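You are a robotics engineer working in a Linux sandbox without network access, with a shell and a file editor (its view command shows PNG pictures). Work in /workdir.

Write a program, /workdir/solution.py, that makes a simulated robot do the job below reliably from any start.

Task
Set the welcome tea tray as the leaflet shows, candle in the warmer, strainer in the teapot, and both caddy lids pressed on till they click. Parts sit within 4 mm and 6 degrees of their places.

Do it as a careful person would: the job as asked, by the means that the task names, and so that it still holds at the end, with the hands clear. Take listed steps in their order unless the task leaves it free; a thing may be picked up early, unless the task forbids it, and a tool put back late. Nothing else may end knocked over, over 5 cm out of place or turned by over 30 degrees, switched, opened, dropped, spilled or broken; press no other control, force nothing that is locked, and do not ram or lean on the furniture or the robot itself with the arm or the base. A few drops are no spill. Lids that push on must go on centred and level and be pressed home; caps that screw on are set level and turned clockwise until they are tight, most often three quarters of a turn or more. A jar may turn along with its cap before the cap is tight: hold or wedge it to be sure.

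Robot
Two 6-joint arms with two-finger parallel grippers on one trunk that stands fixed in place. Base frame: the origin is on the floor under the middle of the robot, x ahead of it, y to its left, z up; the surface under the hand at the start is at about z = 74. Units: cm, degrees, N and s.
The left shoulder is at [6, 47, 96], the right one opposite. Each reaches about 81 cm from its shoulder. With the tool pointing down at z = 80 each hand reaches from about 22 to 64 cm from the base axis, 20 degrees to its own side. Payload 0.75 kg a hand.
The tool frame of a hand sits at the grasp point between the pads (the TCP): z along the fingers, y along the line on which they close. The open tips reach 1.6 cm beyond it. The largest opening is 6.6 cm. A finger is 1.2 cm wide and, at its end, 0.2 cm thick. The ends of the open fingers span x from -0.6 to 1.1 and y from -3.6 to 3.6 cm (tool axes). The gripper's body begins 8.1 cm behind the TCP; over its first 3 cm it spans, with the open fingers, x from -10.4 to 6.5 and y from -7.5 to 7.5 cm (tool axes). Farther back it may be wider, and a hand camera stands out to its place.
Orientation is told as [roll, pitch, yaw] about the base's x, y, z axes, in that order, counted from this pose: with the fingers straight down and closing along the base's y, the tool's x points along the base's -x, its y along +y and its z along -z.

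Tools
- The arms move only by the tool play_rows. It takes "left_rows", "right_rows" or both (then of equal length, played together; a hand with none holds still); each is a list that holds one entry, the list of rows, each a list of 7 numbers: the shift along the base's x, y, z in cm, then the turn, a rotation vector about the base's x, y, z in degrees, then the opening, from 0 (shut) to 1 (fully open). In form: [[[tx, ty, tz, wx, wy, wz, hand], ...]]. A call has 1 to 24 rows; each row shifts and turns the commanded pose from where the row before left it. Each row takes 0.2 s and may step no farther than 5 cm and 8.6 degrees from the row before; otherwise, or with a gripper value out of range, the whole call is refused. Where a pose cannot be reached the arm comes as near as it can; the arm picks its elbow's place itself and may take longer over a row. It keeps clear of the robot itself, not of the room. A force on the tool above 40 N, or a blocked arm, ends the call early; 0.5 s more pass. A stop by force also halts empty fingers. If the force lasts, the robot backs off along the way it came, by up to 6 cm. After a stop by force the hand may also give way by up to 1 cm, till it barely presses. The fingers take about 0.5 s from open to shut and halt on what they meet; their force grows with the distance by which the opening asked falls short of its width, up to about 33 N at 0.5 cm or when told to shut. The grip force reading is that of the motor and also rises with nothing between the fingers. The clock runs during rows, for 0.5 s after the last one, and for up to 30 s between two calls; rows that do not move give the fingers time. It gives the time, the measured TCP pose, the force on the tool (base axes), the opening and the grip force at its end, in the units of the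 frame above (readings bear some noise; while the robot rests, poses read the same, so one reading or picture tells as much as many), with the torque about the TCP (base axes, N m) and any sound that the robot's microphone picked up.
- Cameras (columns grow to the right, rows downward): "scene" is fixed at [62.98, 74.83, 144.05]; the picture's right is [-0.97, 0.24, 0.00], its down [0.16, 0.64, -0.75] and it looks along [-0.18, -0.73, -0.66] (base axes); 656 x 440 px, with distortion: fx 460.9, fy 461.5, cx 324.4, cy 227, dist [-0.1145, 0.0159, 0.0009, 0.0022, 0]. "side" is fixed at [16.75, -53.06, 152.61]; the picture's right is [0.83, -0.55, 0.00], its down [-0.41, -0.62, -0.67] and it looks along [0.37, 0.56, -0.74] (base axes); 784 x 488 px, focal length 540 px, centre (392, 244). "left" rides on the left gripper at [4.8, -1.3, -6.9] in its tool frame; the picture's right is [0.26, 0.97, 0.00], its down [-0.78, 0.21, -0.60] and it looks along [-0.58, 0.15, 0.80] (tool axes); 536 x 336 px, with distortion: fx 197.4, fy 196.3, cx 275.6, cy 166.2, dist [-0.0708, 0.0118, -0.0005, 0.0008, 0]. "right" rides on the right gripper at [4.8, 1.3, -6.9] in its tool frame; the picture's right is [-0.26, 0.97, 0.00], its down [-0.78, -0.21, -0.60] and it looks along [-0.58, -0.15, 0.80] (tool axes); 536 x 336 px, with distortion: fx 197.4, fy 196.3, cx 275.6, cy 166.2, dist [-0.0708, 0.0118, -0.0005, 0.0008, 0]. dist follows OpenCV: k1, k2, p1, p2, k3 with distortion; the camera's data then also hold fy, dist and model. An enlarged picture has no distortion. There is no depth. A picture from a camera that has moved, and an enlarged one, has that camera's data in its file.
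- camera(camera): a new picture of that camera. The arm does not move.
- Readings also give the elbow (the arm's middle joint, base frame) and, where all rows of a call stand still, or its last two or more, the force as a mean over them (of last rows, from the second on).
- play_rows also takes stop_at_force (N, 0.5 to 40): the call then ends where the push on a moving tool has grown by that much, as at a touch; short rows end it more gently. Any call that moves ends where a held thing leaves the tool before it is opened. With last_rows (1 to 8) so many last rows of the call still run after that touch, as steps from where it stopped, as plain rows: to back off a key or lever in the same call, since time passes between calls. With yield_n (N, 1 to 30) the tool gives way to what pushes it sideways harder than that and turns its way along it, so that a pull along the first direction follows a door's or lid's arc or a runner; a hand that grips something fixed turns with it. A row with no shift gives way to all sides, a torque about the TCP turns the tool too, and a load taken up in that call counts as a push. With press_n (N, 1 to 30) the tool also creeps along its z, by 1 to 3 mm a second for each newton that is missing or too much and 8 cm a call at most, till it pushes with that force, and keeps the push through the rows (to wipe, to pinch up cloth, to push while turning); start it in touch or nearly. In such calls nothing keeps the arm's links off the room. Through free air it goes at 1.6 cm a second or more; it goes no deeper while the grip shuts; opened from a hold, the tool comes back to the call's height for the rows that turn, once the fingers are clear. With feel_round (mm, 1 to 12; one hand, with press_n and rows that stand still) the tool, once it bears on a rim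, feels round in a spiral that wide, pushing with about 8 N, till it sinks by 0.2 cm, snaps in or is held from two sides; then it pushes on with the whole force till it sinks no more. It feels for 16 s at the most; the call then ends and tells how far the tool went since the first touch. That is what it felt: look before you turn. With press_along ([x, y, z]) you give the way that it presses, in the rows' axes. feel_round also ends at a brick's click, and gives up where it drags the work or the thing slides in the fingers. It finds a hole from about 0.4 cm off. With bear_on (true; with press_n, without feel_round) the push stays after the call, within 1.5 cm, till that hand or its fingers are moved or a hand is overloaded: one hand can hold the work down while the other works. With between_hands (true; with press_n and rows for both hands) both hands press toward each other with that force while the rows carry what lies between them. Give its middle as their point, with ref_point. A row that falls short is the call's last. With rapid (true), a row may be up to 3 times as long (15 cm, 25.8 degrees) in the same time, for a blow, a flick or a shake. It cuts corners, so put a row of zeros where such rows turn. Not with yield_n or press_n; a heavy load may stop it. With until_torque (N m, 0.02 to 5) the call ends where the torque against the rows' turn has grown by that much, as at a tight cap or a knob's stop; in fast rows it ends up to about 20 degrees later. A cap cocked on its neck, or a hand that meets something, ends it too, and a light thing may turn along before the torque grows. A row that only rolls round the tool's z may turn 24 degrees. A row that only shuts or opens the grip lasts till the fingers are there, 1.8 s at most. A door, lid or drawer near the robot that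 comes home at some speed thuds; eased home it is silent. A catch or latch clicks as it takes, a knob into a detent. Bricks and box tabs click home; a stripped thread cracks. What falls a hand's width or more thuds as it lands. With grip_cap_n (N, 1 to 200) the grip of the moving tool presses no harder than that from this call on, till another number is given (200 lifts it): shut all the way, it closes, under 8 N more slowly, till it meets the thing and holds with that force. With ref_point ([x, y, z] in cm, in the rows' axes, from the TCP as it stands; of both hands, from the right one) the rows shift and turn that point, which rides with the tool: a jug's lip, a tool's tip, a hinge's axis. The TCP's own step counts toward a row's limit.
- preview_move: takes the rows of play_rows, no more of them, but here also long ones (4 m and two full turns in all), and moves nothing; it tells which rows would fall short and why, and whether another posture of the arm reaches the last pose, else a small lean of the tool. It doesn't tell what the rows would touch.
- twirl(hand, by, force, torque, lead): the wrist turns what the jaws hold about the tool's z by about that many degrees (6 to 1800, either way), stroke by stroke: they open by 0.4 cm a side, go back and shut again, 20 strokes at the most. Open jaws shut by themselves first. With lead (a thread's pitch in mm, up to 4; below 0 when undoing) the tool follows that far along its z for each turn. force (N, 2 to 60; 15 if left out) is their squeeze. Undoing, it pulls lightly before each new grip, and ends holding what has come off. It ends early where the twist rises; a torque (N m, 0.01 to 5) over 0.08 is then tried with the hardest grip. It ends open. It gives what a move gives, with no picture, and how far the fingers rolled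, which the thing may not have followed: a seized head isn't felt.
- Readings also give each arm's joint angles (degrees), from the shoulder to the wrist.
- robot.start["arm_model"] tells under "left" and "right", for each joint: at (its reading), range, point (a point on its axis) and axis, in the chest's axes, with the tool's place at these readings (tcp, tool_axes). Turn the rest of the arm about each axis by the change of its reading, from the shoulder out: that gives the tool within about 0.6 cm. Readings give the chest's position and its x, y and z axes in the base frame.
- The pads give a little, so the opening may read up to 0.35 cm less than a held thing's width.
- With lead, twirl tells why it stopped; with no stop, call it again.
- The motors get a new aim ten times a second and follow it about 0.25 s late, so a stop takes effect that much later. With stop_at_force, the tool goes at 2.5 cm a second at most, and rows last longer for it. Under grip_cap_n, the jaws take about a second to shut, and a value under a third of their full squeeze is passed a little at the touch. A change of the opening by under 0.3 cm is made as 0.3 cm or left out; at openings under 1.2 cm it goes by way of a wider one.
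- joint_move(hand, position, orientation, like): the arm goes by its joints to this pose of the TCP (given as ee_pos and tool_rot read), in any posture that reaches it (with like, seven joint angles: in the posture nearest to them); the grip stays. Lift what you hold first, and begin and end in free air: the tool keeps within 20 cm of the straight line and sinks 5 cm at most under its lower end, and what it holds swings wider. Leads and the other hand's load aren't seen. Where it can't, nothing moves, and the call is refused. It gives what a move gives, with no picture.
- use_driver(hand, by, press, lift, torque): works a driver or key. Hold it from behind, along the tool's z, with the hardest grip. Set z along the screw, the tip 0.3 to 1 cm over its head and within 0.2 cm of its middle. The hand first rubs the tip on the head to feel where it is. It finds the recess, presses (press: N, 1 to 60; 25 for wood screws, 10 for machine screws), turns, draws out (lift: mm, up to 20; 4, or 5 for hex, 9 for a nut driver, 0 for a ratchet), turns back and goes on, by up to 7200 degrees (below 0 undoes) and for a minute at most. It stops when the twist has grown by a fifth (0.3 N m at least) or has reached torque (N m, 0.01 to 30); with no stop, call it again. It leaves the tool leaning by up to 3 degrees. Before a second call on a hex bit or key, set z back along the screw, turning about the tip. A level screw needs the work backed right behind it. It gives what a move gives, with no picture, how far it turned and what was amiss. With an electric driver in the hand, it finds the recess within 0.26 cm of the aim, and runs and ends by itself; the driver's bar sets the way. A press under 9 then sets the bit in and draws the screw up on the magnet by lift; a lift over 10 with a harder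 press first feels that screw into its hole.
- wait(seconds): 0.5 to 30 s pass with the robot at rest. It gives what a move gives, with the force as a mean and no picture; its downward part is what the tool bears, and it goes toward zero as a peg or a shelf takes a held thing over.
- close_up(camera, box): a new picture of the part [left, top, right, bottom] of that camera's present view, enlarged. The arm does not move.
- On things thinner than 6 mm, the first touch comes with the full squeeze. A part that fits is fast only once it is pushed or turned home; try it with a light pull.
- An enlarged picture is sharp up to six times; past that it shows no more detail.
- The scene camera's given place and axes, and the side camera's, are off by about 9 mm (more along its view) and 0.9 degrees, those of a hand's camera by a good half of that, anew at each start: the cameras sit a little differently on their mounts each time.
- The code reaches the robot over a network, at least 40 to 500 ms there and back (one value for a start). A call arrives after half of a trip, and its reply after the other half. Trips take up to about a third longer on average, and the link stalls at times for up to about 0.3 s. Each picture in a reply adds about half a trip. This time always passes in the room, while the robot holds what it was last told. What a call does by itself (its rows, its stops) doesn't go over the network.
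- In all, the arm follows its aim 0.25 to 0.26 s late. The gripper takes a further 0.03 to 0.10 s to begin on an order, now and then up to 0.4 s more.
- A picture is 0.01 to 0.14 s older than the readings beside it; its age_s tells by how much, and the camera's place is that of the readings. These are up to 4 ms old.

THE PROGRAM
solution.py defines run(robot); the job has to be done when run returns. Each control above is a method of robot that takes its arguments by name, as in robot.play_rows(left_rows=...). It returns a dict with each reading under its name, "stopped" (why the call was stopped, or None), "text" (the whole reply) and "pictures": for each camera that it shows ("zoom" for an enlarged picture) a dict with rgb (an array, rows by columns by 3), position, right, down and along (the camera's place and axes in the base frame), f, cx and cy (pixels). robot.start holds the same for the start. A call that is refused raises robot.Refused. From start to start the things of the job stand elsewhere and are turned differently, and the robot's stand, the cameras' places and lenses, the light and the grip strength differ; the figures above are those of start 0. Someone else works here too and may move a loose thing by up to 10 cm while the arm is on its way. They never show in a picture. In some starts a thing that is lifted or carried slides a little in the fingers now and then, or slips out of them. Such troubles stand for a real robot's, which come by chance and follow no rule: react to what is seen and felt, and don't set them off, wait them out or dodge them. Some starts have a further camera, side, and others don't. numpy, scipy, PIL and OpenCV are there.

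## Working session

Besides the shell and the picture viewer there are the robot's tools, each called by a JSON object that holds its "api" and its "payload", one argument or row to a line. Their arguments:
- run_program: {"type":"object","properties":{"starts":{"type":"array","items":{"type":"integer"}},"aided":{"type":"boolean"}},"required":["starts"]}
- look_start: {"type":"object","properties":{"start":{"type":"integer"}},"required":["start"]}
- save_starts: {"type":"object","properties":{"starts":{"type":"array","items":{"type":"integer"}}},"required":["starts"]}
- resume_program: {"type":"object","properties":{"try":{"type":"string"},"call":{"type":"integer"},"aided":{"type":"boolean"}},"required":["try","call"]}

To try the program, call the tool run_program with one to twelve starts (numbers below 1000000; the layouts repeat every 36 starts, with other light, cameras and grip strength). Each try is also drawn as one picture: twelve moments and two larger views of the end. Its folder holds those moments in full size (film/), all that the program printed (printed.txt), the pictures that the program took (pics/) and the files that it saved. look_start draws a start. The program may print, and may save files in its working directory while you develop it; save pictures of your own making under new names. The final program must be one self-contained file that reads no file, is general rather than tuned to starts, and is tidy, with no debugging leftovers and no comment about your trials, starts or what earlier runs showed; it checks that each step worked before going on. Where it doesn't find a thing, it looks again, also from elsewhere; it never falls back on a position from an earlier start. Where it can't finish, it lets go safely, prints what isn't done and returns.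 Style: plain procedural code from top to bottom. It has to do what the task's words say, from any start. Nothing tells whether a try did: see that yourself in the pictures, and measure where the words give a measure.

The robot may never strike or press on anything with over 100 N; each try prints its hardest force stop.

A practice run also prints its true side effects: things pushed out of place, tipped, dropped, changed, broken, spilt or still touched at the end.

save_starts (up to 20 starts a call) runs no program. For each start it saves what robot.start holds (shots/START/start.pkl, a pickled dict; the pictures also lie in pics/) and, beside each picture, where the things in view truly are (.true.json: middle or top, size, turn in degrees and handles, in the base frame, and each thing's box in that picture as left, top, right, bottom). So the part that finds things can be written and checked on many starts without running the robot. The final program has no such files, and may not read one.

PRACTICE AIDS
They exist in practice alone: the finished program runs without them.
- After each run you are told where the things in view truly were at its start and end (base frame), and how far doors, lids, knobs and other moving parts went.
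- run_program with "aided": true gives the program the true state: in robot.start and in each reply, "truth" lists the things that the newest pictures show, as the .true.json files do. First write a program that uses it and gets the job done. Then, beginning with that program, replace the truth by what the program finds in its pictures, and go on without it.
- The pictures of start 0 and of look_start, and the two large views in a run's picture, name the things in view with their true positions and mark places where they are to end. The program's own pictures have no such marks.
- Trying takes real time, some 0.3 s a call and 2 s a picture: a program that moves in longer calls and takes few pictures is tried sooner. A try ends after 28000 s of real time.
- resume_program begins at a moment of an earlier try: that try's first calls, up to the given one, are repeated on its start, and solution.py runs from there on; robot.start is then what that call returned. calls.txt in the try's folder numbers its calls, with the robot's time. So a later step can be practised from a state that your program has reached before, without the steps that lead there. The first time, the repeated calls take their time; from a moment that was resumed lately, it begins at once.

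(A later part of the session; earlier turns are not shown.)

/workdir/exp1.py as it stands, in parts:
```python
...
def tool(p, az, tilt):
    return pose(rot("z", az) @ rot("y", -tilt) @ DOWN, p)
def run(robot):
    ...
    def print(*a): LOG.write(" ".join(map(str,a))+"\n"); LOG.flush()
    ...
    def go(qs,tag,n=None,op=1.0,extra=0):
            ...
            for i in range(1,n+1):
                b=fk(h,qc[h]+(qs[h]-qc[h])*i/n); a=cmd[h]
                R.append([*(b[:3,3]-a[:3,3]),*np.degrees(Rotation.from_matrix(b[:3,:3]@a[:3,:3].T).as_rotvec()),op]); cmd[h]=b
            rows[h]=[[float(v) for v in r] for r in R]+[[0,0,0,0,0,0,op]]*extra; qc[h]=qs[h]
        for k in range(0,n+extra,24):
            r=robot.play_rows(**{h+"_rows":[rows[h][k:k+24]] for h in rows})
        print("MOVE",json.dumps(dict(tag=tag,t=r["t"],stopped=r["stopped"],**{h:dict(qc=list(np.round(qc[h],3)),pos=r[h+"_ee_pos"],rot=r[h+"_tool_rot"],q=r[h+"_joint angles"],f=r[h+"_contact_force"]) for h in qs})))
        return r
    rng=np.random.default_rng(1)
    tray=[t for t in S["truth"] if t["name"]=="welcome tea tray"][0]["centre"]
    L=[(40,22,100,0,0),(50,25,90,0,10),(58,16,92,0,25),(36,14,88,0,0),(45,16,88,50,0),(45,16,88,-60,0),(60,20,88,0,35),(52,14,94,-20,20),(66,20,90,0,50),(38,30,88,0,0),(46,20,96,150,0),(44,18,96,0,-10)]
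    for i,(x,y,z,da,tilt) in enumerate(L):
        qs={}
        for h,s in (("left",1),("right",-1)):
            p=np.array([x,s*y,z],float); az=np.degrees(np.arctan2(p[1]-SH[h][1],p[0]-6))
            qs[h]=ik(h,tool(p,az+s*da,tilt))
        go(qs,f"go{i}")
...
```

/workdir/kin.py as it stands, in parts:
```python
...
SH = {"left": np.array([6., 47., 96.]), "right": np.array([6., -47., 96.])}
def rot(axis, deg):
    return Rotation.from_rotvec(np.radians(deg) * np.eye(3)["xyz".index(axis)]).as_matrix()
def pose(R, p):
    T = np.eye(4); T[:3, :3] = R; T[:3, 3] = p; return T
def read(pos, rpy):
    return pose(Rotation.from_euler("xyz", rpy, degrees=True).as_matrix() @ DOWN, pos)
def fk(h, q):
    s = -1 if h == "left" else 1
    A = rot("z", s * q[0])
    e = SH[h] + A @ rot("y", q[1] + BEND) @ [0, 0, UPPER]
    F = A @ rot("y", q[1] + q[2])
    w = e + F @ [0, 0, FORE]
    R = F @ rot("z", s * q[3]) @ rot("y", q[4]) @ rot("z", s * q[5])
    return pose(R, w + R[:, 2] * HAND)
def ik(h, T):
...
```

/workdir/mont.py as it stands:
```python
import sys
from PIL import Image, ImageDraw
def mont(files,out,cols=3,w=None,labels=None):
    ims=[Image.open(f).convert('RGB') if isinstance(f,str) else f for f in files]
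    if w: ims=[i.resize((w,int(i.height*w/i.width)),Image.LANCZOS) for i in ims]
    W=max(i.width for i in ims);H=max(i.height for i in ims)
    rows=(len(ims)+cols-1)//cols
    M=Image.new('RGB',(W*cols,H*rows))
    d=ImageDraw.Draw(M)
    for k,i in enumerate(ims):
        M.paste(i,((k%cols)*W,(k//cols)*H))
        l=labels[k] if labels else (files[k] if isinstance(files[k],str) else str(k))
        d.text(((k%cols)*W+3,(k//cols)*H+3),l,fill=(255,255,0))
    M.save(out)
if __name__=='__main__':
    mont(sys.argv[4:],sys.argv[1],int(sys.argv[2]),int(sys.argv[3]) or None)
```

```bash
cd /workdir; python3 - <<'EOF'
s=open('exp1.py').read()
s=s[:s.index('    rng=np.random')]+'''
    def zoom(cam,p,c,size,tag):
        d=np.array(c)-p["position"]
        if d@p["along"]<3: return
        x,y=d@p["right"]/(d@p["along"]),d@p["down"]/(d@p["along"]); r2=x*x+y*y
        if r2>2: return
        k=1+p["dist"][0]*r2+p["dist"][1]*r2*r2; u,v=p["cx"]+p["f"]*x*k,p["cy"]+p["f"]*y*k
        H,W=p["rgb"].shape[:2]; h=max(H/12,size*p["f"]/(d@p["along"])*0.7)
        if not(h*.6<u<W-h*.6 and h*.6<v<H-h*.6): return
        if cam!="scene" and p["rgb"][int(v),int(u)].max()<40: return
        r=robot.close_up(camera=cam,box=[int(max(u-h,0)),int(max(v-h,0)),int(min(u+h,W)),int(min(v+h,H))]); print("ZOOM",cam,tag)
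    if abs(S["pictures"]["scene"]["position"][0]-62.98)<.1:
        go({"right":ik("right",tool([40,-45,105],0,0))},"away")
        for op in (1,0):
          for roll in (np.arange(-157.5,170,45) if op else np.arange(157.5,-170,-45)):
            T=tool([60,25,102],-14,80)@pose(rot("z",roll),[0,0,0]); q=ik("left",T); q[5]=(q[5]+180)%360-180
            q0=ik("left",tool([60,25,102],-14,80)); q=q0+[0,0,0,0,0,0]; q[5]=roll
            go({"left":q},f"grip {op} {roll}",op=op,extra=2)
            zoom("scene",S["pictures"]["scene"],fk("left",q)[:3,3]-7*fk("left",q)[:3,2],17,"grip")
        q[5]=0
        for op in (0,.25,.5,.75,1):
            go({"left":q,"right":ik("right",tool([60,-35,102],14,70))},f"open {op}",op=op,extra=2); robot.camera(camera="left"); robot.camera(camera="right")
        return
    for i,(x,y,z,da,tilt) in enumerate([(40,26,92,0,-10),(44,26,85,0,10),(36,26,85,-50,10),(42,14,85,-60,0),(38,14,85,-120,0),(52,24,87,40,10),(56,26,88,-20,5)]):
        qs={}
        for h,s in (("left",1),("right",-1)):
            p=np.array([x,s*y,z],float); az=np.degrees(np.arctan2(p[1]-SH[h][1],p[0]-6))
            qs[h]=ik(h,tool(p,az+s*da,tilt))
        go({h:ik(h,pose(cmd[h][:3,:3],cmd[h][:3,3]+[0,0,4])) for h in qs},"up"); go(qs,f"go{i}",extra=4)
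        for h in qs:
            p=robot.camera(camera=h)["pictures"][h]
            for t in S["truth"]:
                if np.linalg.norm(t["centre"]-p["position"])<27 and t["size"][2]>1 and "thin" not in t["name"]: zoom(h,p,t["centre"],max(t["size"]) if "tray" not in t["name"] else 18,t["name"])
'''
open('exp2.py','w').write(s)
EOF
cat kin.py exp2.py > solution.py
```

```text
(no output)
```

{"api": "run_program", "payload": {
  "starts": [0,2,7],
  "aided": true
}}

```text
start 0: the program crashed; ended at 59 s after 37 calls; force stops 0; side effects: none; picture: runs/008_start0/film.png
truly, at the start (base frame, cm): welcome tea tray middle [55.1, 6.9, 75.0], turned -85.0 degrees; teapot warmer middle [37.6, 32.6, 76.1], turned 144.0 degrees; warmer candle middle [34.7, 22.6, 74.8], turned -84.0 degrees; steel warmer ring middle [52.0, 32.1, 74.8], turned -78.0 degrees; green teapot middle [64.3, 32.5, 77.7], turned 90.0 degrees; tea strainer middle [36.6, 8.8, 76.5], turned 107.0 degrees; teapot lid middle [49.5, -15.2, 75.5], turned 125.0 degrees; white tea cup middle [74.3, -20.4, 76.6], turned -106.0 degrees; white tea cup middle [70.8, -31.0, 76.6], turned 100.0 degrees; milk portion middle [52.4, -29.4, 75.2], turned -109.0 degrees; milk portion middle [50.0, -23.0, 75.2], turned 27.0 degrees; green tea caddy middle [42.1, -23.4, 77.0], turned -92.0 degrees; red tea caddy middle [38.0, -16.4, 77.0], turned 148.0 degrees; caddy lid middle [43.1, -30.6, 74.8], turned -140.0 degrees; caddy lid middle [59.6, -16.1, 74.8], turned -30.0 degrees; thin red candle middle [44.3, -39.0, 77.9], turned 90.0 degrees
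truly, at the end (base frame, cm): welcome tea tray middle [55.1, 6.9, 75.0], turned -85.0 degrees; teapot warmer middle [37.6, 32.6, 76.1], turned 144.0 degrees; warmer candle middle [34.7, 22.6, 74.8], turned -84.0 degrees; steel warmer ring middle [52.0, 32.1, 74.8], turned -78.0 degrees; green teapot middle [64.3, 32.5, 77.7], turned 90.0 degrees; tea strainer middle [36.6, 8.8, 76.5], turned 107.0 degrees; teapot lid middle [49.5, -15.2, 75.5], turned 125.0 degrees; white tea cup middle [74.3, -20.4, 76.6], turned -106.0 degrees; white tea cup middle [70.8, -31.0, 76.6], turned 100.0 degrees; milk portion middle [52.4, -29.4, 75.2], turned -109.0 degrees; milk portion middle [50.0, -23.0, 75.2], turned 27.0 degrees; green tea caddy middle [42.1, -23.4, 77.0], turned -92.0 degrees; red tea caddy middle [38.0, -16.4, 77.0], turned 148.0 degrees; caddy lid middle [43.1, -30.6, 74.8], turned -140.0 degrees; caddy lid middle [59.6, -16.1, 74.8], turned -30.0 degrees; thin red candle middle [44.3, -39.0, 77.9], turned 90.0 degrees
Traceback (most recent call last):
  File "solution.py", line 85, in run
    go({"left":q,"right":ik("right",tool([60,-35,102],14,70))},f"open {op}",op=op,extra=2); robot.camera(camera="left"); robot.camera(camera="right")
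    ~~^^^^^^^^^^^^^^^^^^^^^^^^^^^^^^^^^^^^^^^^^^^^^^^^^^^^^^^^^^^^^^^^^^^^^^^^^^^^^^^^^^^^
  File "solution.py", line 61, in go
    r=robot.play_rows(**{h+"_rows":[rows[h][k:k+24]] for h in rows})
Refused: row 1 steps farther than a row can; nothing moved

start 2: the program ran to its end; ended at 38 s after 68 calls; force stops 0; side effects: none; picture: runs/008_start2/film.png
truly, at the start (base frame, cm): welcome tea tray middle [52.5, 2.0, 75.0], turned -95.0 degrees; teapot warmer middle [33.7, 21.7, 76.1], turned 98.0 degrees; warmer candle middle [36.9, -1.3, 74.8], turned 175.0 degrees; steel warmer ring middle [46.8, 29.8, 74.8], turned 125.0 degrees; green teapot middle [59.6, 27.2, 77.7], turned 88.0 degrees; tea strainer middle [35.2, 9.2, 76.5], turned 81.0 degrees; teapot lid middle [34.7, -11.5, 75.5], turned -110.0 degrees; white tea cup middle [53.2, -22.0, 76.6], turned -172.0 degrees; white tea cup middle [66.2, -36.0, 76.6], turned 135.0 degrees; milk portion middle [35.2, -19.1, 75.2], turned 97.0 degrees; milk portion middle [72.0, -21.7, 75.2], turned 93.0 degrees; green tea caddy middle [46.9, -29.9, 77.0], turned -53.0 degrees; red tea caddy middle [38.4, -37.9, 77.0], turned -169.0 degrees; caddy lid middle [44.6, -18.0, 74.8], turned 3.0 degrees; caddy lid middle [32.0, -29.2, 74.8], turned -150.0 degrees; thin red candle middle [39.3, -44.0, 77.9], turned 90.0 degrees
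truly, at the end (base frame, cm): welcome tea tray middle [52.5, 2.0, 75.0], turned -95.0 degrees; teapot warmer middle [33.7, 21.7, 76.1], turned 98.0 degrees; warmer candle middle [36.9, -1.3, 74.8], turned 175.0 degrees; steel warmer ring middle [46.8, 29.8, 74.8], turned 125.0 degrees; green teapot middle [59.6, 27.2, 77.7], turned 88.0 degrees; tea strainer middle [35.2, 9.2, 76.5], turned 81.0 degrees; teapot lid middle [34.7, -11.5, 75.5], turned -110.0 degrees; white tea cup middle [53.2, -22.0, 76.6], turned -172.0 degrees; white tea cup middle [66.2, -36.0, 76.6], turned 135.0 degrees; milk portion middle [35.2, -19.1, 75.2], turned 97.0 degrees; milk portion middle [72.0, -21.7, 75.2], turned 93.0 degrees; green tea caddy middle [46.9, -29.9, 77.0], turned -53.0 degrees; red tea caddy middle [38.4, -37.9, 77.0], turned -169.0 degrees; caddy lid middle [44.6, -18.0, 74.8], turned 3.0 degrees; caddy lid middle [32.0, -29.2, 74.8], turned -150.0 degrees; leaf sprig middle [58.3, 42.0, 76.4], turned -90.0 degrees

start 7: the program ran to its end; ended at 36 s after 60 calls; force stops 0; side effects: none; picture: runs/008_start7/film.png
truly, at the start (base frame, cm): welcome tea tray middle [50.7, 1.1, 75.0], turned -86.0 degrees; teapot warmer middle [34.7, 26.2, 76.1], turned 14.0 degrees; warmer candle middle [32.5, 11.9, 74.8], turned -139.0 degrees; steel warmer ring middle [47.9, 26.2, 74.8], turned 105.0 degrees; green teapot middle [62.8, 26.8, 77.7], turned 96.0 degrees; tea strainer middle [30.8, 4.2, 76.5], turned 88.0 degrees; teapot lid middle [34.9, -4.5, 75.5], turned 7.0 degrees; white tea cup middle [57.1, -26.4, 76.6], turned -4.0 degrees; white tea cup middle [64.5, -35.0, 76.6], turned -24.0 degrees; milk portion middle [32.8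, -26.1, 75.2], turned 141.0 degrees; milk portion middle [28.0, -4.1, 75.2], turned -52.0 degrees; green tea caddy middle [31.8, -15.5, 77.0], turned -17.0 degrees; red tea caddy middle [45.0, -22.0, 77.0], turned -176.0 degrees; caddy lid middle [39.5, -34.7, 74.8], turned 87.0 degrees; caddy lid middle [52.2, -35.1, 74.8], turned -83.0 degrees; thin red candle middle [39.3, -44.0, 77.9], turned 90.0 degrees
truly, at the end (base frame, cm): welcome tea tray middle [50.7, 1.1, 75.0], turned -86.0 degrees; teapot warmer middle [34.7, 26.2, 76.1], turned 14.0 degrees; warmer candle middle [32.5, 11.9, 74.8], turned -139.0 degrees; steel warmer ring middle [47.9, 26.2, 74.8], turned 105.0 degrees; green teapot middle [62.8, 26.8, 77.7], turned 96.0 degrees; tea strainer middle [30.8, 4.2, 76.5], turned 88.0 degrees; teapot lid middle [34.9, -4.5, 75.5], turned 7.0 degrees; white tea cup middle [57.1, -26.4, 76.6], turned -4.0 degrees; white tea cup middle [64.5, -35.0, 76.6], turned -24.0 degrees; milk portion middle [32.8, -26.1, 75.2], turned 141.0 degrees; milk portion middle [28.0, -4.1, 75.2], turned -52.0 degrees; green tea caddy middle [31.8, -15.5, 77.0], turned -17.0 degrees; red tea caddy middle [45.0, -22.0, 77.0], turned -176.0 degrees; caddy lid middle [39.5, -34.7, 74.8], turned 87.0 degrees; caddy lid middle [52.2, -35.1, 74.8], turned -83.0 degrees; leaf sprig middle [58.3, 42.0, 76.4], turned -90.0 degrees
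```

```bash
cd /workdir; python3 mont.py /tmp/m.png 4 480 $(ls runs/008_start0/pics/*zoom.png | head -12); grep -h ZOOM runs/008_start[27]/log.txt | cut -d' ' -f3- | sort | uniq -c
```

```text
      7 caddy lid
      8 green tea caddy
      5 green teapot
      8 milk portion
      3 red tea caddy
      6 steel warmer ring
      4 tea strainer
      4 teapot lid
      6 teapot warmer
      6 warmer candle
      9 white tea cup
```

View /tmp/m.png

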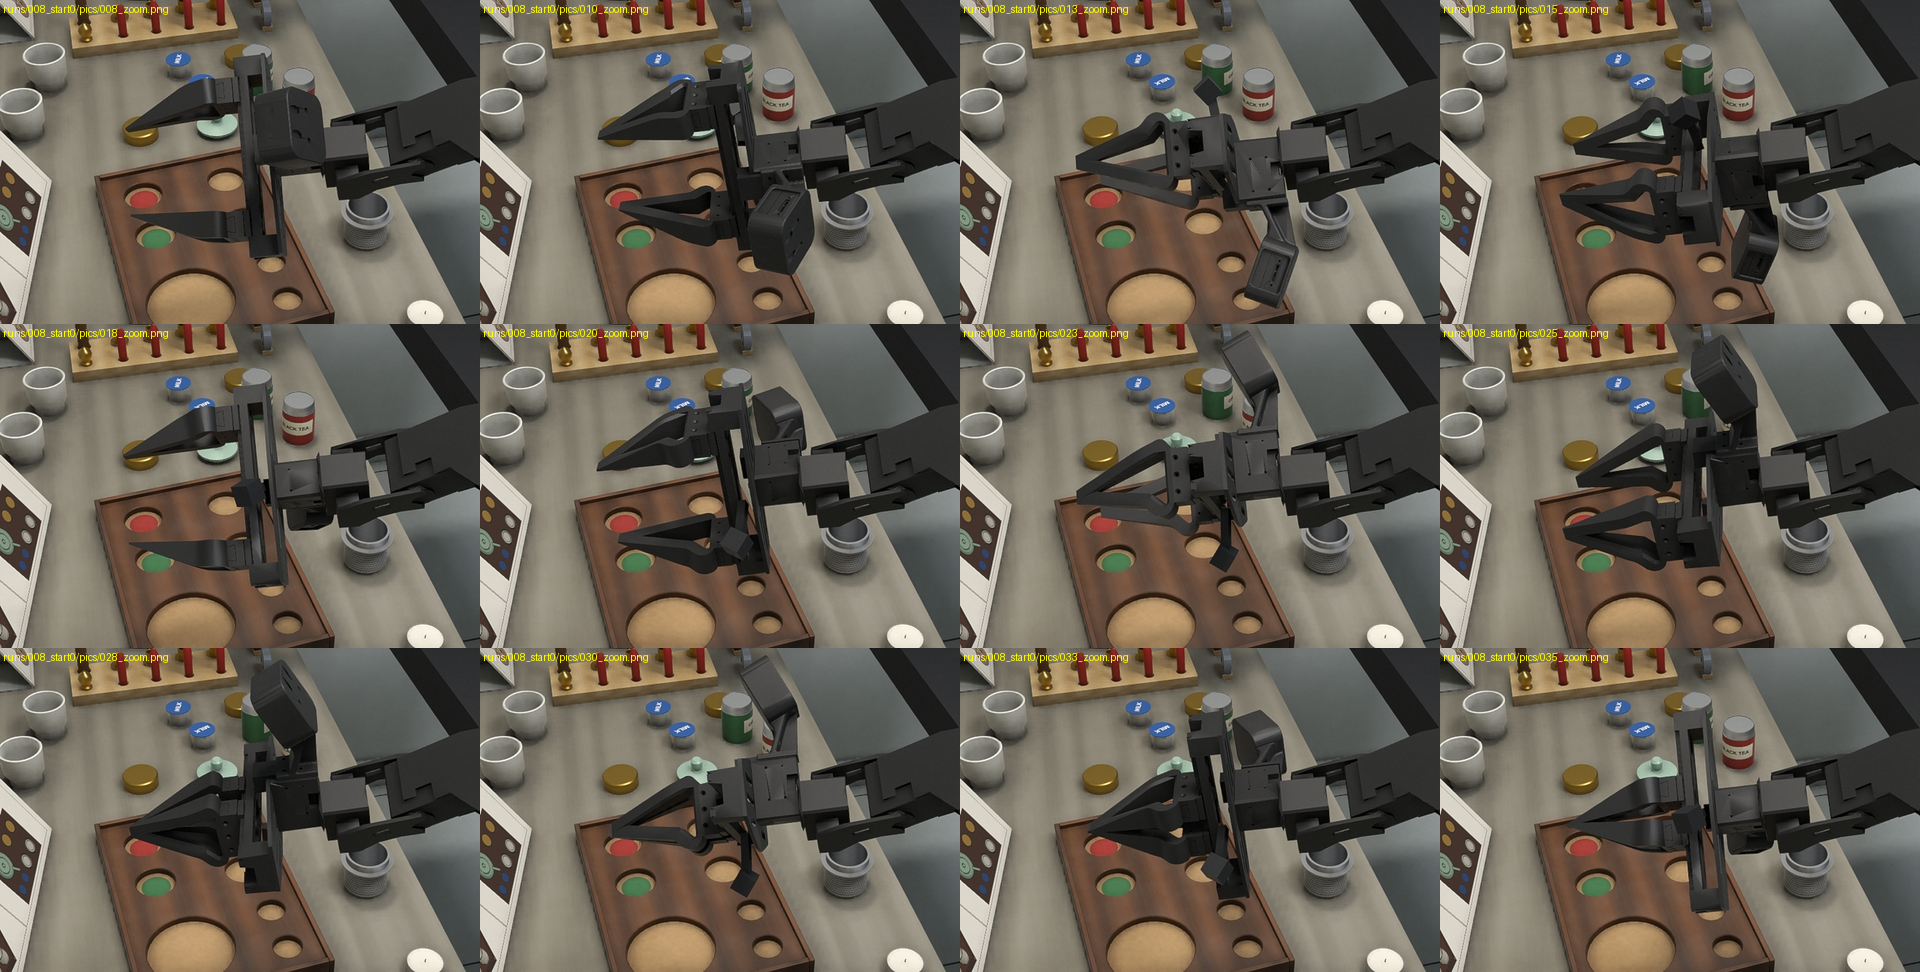

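```bash
cd /workdir && ls && wc -l src/*.py *.py && cat src/a_base.py src/b_shapes.py
```

```text
dev.py
exp1.py
exp2.py
geo_fit.py
kin.py
lay.py
mont.py
pics
runs
shots
solution.py
src
start0
   64 src/a_base.py
  140 src/b_shapes.py
  229 src/c_edges.py
   31 dev.py
   53 exp1.py
   68 exp2.py
   41 geo_fit.py
   28 kin.py
   17 lay.py
   16 mont.py
   96 solution.py
  783 total
import functools

import cv2
import numpy as np
from scipy.spatial.transform import Rotation

# Units: cm, degrees, N. Poses are 4 x 4 matrices in the base frame.

TABLE = 74.0
UP = np.array([0.0, 0.0, 1.0])


# ------------------------------------------------------------------ poses

def pose(R=np.eye(3), p=(0, 0, 0)):
    T = np.eye(4)
    T[:3, :3], T[:3, 3] = R, p
    return T


def rot(axis, degrees):
    c, s = np.cos(np.radians(degrees)), np.sin(np.radians(degrees))
    if axis == "z":
        return np.array([[c, -s, 0], [s, c, 0], [0, 0, 1]])
    return np.array([[c, 0, s], [0, 1, 0], [-s, 0, c]])


def inverse(T):
    return pose(T[:3, :3].T, -T[:3, :3].T @ T[:3, 3])


def apply(T, points):
    return points @ T[:3, :3].T + T[:3, 3]


def nudged(T, step):
    """T shifted by step[:3] and turned about its own origin by the rotation vector step[3:]."""
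    return pose(Rotation.from_rotvec(step[3:], degrees=True).as_matrix() @ T[:3, :3], T[:3, 3] + step[:3])


def difference(A, B):
    """The step that takes B to A."""
    return np.r_[A[:3, 3] - B[:3, 3], Rotation.from_matrix(A[:3, :3] @ B[:3, :3].T).as_rotvec(degrees=True)]


def unit(v):
    return v / (np.linalg.norm(v, axis=-1, keepdims=True) + 1e-12)


def heading(v):
    return np.degrees(np.arctan2(v[1], v[0]))


def wrap(degrees):
    return (degrees + 180) % 360 - 180


def lean(T):
    return np.degrees(np.arccos(np.clip(T[2, 2], -1, 1)))


def upright(x, y, z=TABLE, yaw=0.0):
    return pose(rot("z", yaw), (x, y, z))


# ------------------------------------------------------------------ the parts
# Cross sections as (radius, height over the foot), from the foot's middle outward and up.
# A third number marks a corner that shows as a circle in pictures.

PROFILES = {
    "warmer": [(0, 0), (4.5, 0), (4.6, 0.1, 1), (4.6, 4.1, 1), (4.5, 4.2), (4.24, 4.2, 1), (4.2, 4.1),
               (4.2, 0.8, 1), (2.0, 0.8, 1), (2.0, 0.4, 1), (0, 0.4)],
    "candle": [(0, 0), (1.9, 0, 1), (1.9, 1.6, 1), (0, 1.6)],
    "ring": [(3.9, 0), (4.1, 0), (4.1, 0.7), (4.6, 0.7), (4.6, 0.9, 1), (3.35, 0.9, 1), (3.35, 1.7, 1),
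             (3.15, 1.7, 1), (3.15, 0.9, 1), (2.0, 0.9, 1), (2.0, 0.7), (3.9, 0.7)],
    "teapot": [(0, 0), (3.0, 0), (3.0, 0.8), (3.9, 1.5), (4.55, 2.5), (4.8, 3.6), (4.65, 4.7), (4.1, 5.8),
               (3.4, 6.5), (3.0, 6.75), (3.0, 7.4, 1), (2.58, 7.4, 1), (2.58, 6.5), (4.2, 3.6), (2.6, 1.0), (0, 1.0)],
    "strainer": [(0, 0), (2.45, 0, 1), (2.45, 4.0), (3.0, 4.0), (3.0, 4.2, 1), (2.45, 4.2), (2.45, 5.0, 1),
                 (2.2, 5.0, 1), (2.2, 0.2), (0, 0.2)],
    "lid": [(0, 0), (2.1, 0), (2.1, 0.7), (2.7, 0.7, 1), (2.7, 1.0, 1), (0.6, 1.6), (0.8, 2.8, 1), (0.5, 3.1, 1),
            (0, 3.1)],
    "caddy": [(0, 0), (2.2, 0, 1), (2.2, 4.7, 1), (2.1, 4.75), (2.1, 5.9), (2.02, 6.0, 1), (0, 6.0)],
    "cap": [(2.15, 0), (2.36, 0, 1), (2.36, 1.45), (2.25, 1.6, 1), (0, 1.6), (0, 1.4), (2.15, 1.4)],
    "cup": [(0, 0), (2.1, 0, 1), (2.1, 1.1), (2.65, 1.9), (2.8, 2.7), (2.91, 5.2, 1), (2.59, 5.2, 1), (2.4, 2.2),
            (1.8, 1.3), (0, 1.3)],
    "milk": [(0, 0), (1.35, 0, 1), (1.65, 2.45), (1.84, 2.45), (1.84, 2.5, 1), (0, 2.5)],
}
# The teapot's handle and spout as tubes in its x-z plane: (x, z, radius). The handle points along x.
TUBES = [[(4.3, 5.6, 0.5), (6.3, 5.9, 0.5), (7.4, 5.3, 0.5), (7.8, 4.2, 0.5), (7.3, 3.0, 0.5), (6.0, 2.4, 0.5),
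          (4.4, 2.2, 0.5)],
         [(-4.4, 3.4, 0.9), (-6.0, 4.8, 0.68), (-6.7, 7.0, 0.45)]]

# The tray: x along its length, from the warmer's end to the caddies' end.
TRAY_HALF, TRAY_RIM, TRAY_TOP, TRAY_DECK, TRAY_FLOOR = (14.6, 10.1), 0.6, 2.1, 1.4, 0.6
RECESSES = {"warmer": (-7.8, 3.7, 4.7), "green": (3.2, 5.1, 2.3), "red": (10.2, 5.1, 2.3),
            "cup 1": (2.2, -5.2, 2.2), "cup 2": (10.0, -5.2, 2.2),
            "milk 1": (-10.7, -6.2, 1.57), "milk 2": (-5.1, -6.2, 1.57)}
DOT = 1.65
GRAIN = 0.04


def section(kind):
    return np.array([corner[:2] for corner in PROFILES[kind]], float)


@functools.cache
def extent(kind):
    """Radius and height of the upright cylinder that holds the thing."""
    if kind == "tray":
        return float(np.hypot(*TRAY_HALF)), TRAY_TOP
    radius, height = section(kind).max(0)
    return (8.4 if kind == "teapot" else radius), height


@functools.cache
def depth_table(kind):
    """Signed distance to the surface, by height and radius, with a border of 1 cm."""
    size = np.ceil((section(kind).max(0) + 2) / GRAIN).astype(int)
    full = np.zeros(size[::-1], np.uint8)
    cv2.fillPoly(full, [np.round((section(kind) + (0, 1)) / GRAIN).astype(np.int32)], 1)
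    return (cv2.distanceTransform(1 - full, cv2.DIST_L2, 5) - cv2.distanceTransform(full, cv2.DIST_L2, 5)) * GRAIN


def tube_distance(tube, P):
    best = np.full(P.shape[:-1], np.inf)
    for (x0, z0, r0), (x1, z1, r1) in zip(tube, tube[1:]):
        dx, dz = P[..., 0] - x0, P[..., 2] - z0
        t = np.clip((dx * (x1 - x0) + dz * (z1 - z0)) / ((x1 - x0) ** 2 + (z1 - z0) ** 2), 0, 1)
        gap = np.sqrt((dx - t * (x1 - x0)) ** 2 + P[..., 1] ** 2 + (dz - t * (z1 - z0)) ** 2)
        best = np.minimum(best, gap - r0 - t * (r1 - r0))
    return best


def distance(kind, P):
    """Signed distance from points, given in the thing's own frame, to its surface."""
    if kind == "tray":
        x, y, z = P[..., 0], P[..., 1], P[..., 2]
        out = np.maximum(abs(x) - TRAY_HALF[0], abs(y) - TRAY_HALF[1])
        hole = functools.reduce(np.maximum, [r - np.hypot(x - u, y - v) for u, v, r in RECESSES.values()])
        hollow = np.minimum(np.maximum(z - TRAY_DECK, np.minimum(hole, z - TRAY_FLOOR)), -out - TRAY_RIM)
        return np.maximum(np.maximum(out, z - TRAY_TOP), hollow)
    table = depth_table(kind)
    r, z = np.hypot(P[..., 0], P[..., 1]) / GRAIN, (P[..., 2] + 1) / GRAIN
    i, j = np.clip(z, 0, table.shape[0] - 1), np.minimum(r, table.shape[1] - 1)
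    gap = table[np.rint(i).astype(int), np.rint(j).astype(int)] + np.hypot(z - i, r - j) * GRAIN * 0.8
    if kind == "teapot":
        for tube in TUBES:
            gap = np.minimum(gap, tube_distance(tube, P))
    return gap


def circle(x, y, z, radius, step):
    a = np.linspace(0, 2 * np.pi, int(np.clip(2 * np.pi * radius / step, 10, 110)), endpoint=False)
    return (np.c_[x + radius * np.cos(a), y + radius * np.sin(a), np.full(len(a), z)],
            np.c_[-np.sin(a), np.cos(a), np.zeros(len(a))])


def along(a, b, step):
    count = int(np.clip(np.linalg.norm(np.subtract(b, a)) / step, 1, 60))
    return a + np.outer((np.arange(count) + 0.5) / count, np.subtract(b, a))


def tray_edges(eye, step):
    parts = []
    for name, (u, v, r) in RECESSES.items():
        parts += [circle(u, v, TRAY_DECK, r, step), circle(u, v, TRAY_FLOOR, r, step)]
        if name in ("green", "red"):
            parts.append(circle(u, v, TRAY_FLOOR + 0.02, DOT, step))
    corners = np.array([(1, 1), (-1, 1), (-1, -1), (1, -1), (1, 1)]) * TRAY_HALF
    for a, b in zip(corners, corners[1:]):
        facing = unit(a + b) @ (eye[:2] - a) > 0
        line = along(np.r_[a, 0 if facing else TRAY_TOP], np.r_[b, 0 if facing else TRAY_TOP], 1.5 * step)
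        parts.append((line, np.tile(unit(np.r_[b - a, 0]), (len(line), 1))))
    return parts


def round_edges(kind, eye, step):
    parts = [circle(0, 0, corner[1], corner[0], step) for corner in PROFILES[kind] if len(corner) == 3]
    points, reach, bearing = section(kind), np.hypot(eye[0], eye[1]), np.arctan2(eye[1], eye[0])
    top = points[:, 1].argmax()
    for k in range(1, top):
        a, b = points[k], points[k + 1]
        if b[1] - a[1] < 0.3:
            continue
        rz = along(a, b, step)
        slope = np.tile(unit(b - a), (len(rz), 1))
        if kind == "teapot" and 2 <= k <= top - 3:
            t = np.linalg.norm(rz - a, axis=1, keepdims=True) / np.linalg.norm(b - a)
            slope = unit((1 - t) * unit(b - points[k - 1]) + t * unit(points[k + 2] - a))
        cosine = (slope[:, 1] * rz[:, 0] - slope[:, 0] * (rz[:, 1] - eye[2])) / (slope[:, 1] * reach + 1e-9)
        rz, slope, cosine = (w[abs(cosine) < 0.98] for w in (rz, slope, cosine))
        for side in (-1, 1):
            c, s = np.cos(bearing + side * np.arccos(cosine)), np.sin(bearing + side * np.arccos(cosine))
            parts.append((np.c_[rz[:, 0] * c, rz[:, 0] * s, rz[:, 1]],
                          np.c_[slope[:, 0] * c, slope[:, 0] * s, slope[:, 1]]))
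    for tube in TUBES if kind == "teapot" else []:
        for a, b in zip(tube, tube[1:]):
            xzr = along(a, b, step)
            middle = np.c_[xzr[:, 0], np.zeros(len(xzr)), xzr[:, 1]]
            way = np.tile(unit(np.array([b[0] - a[0], 0, b[1] - a[1]])), (len(xzr), 1))
            across = unit(np.cross(way, middle - eye)) * xzr[:, 2:]
            parts += [(middle + across, way), (middle - across, way)]
    return parts
```

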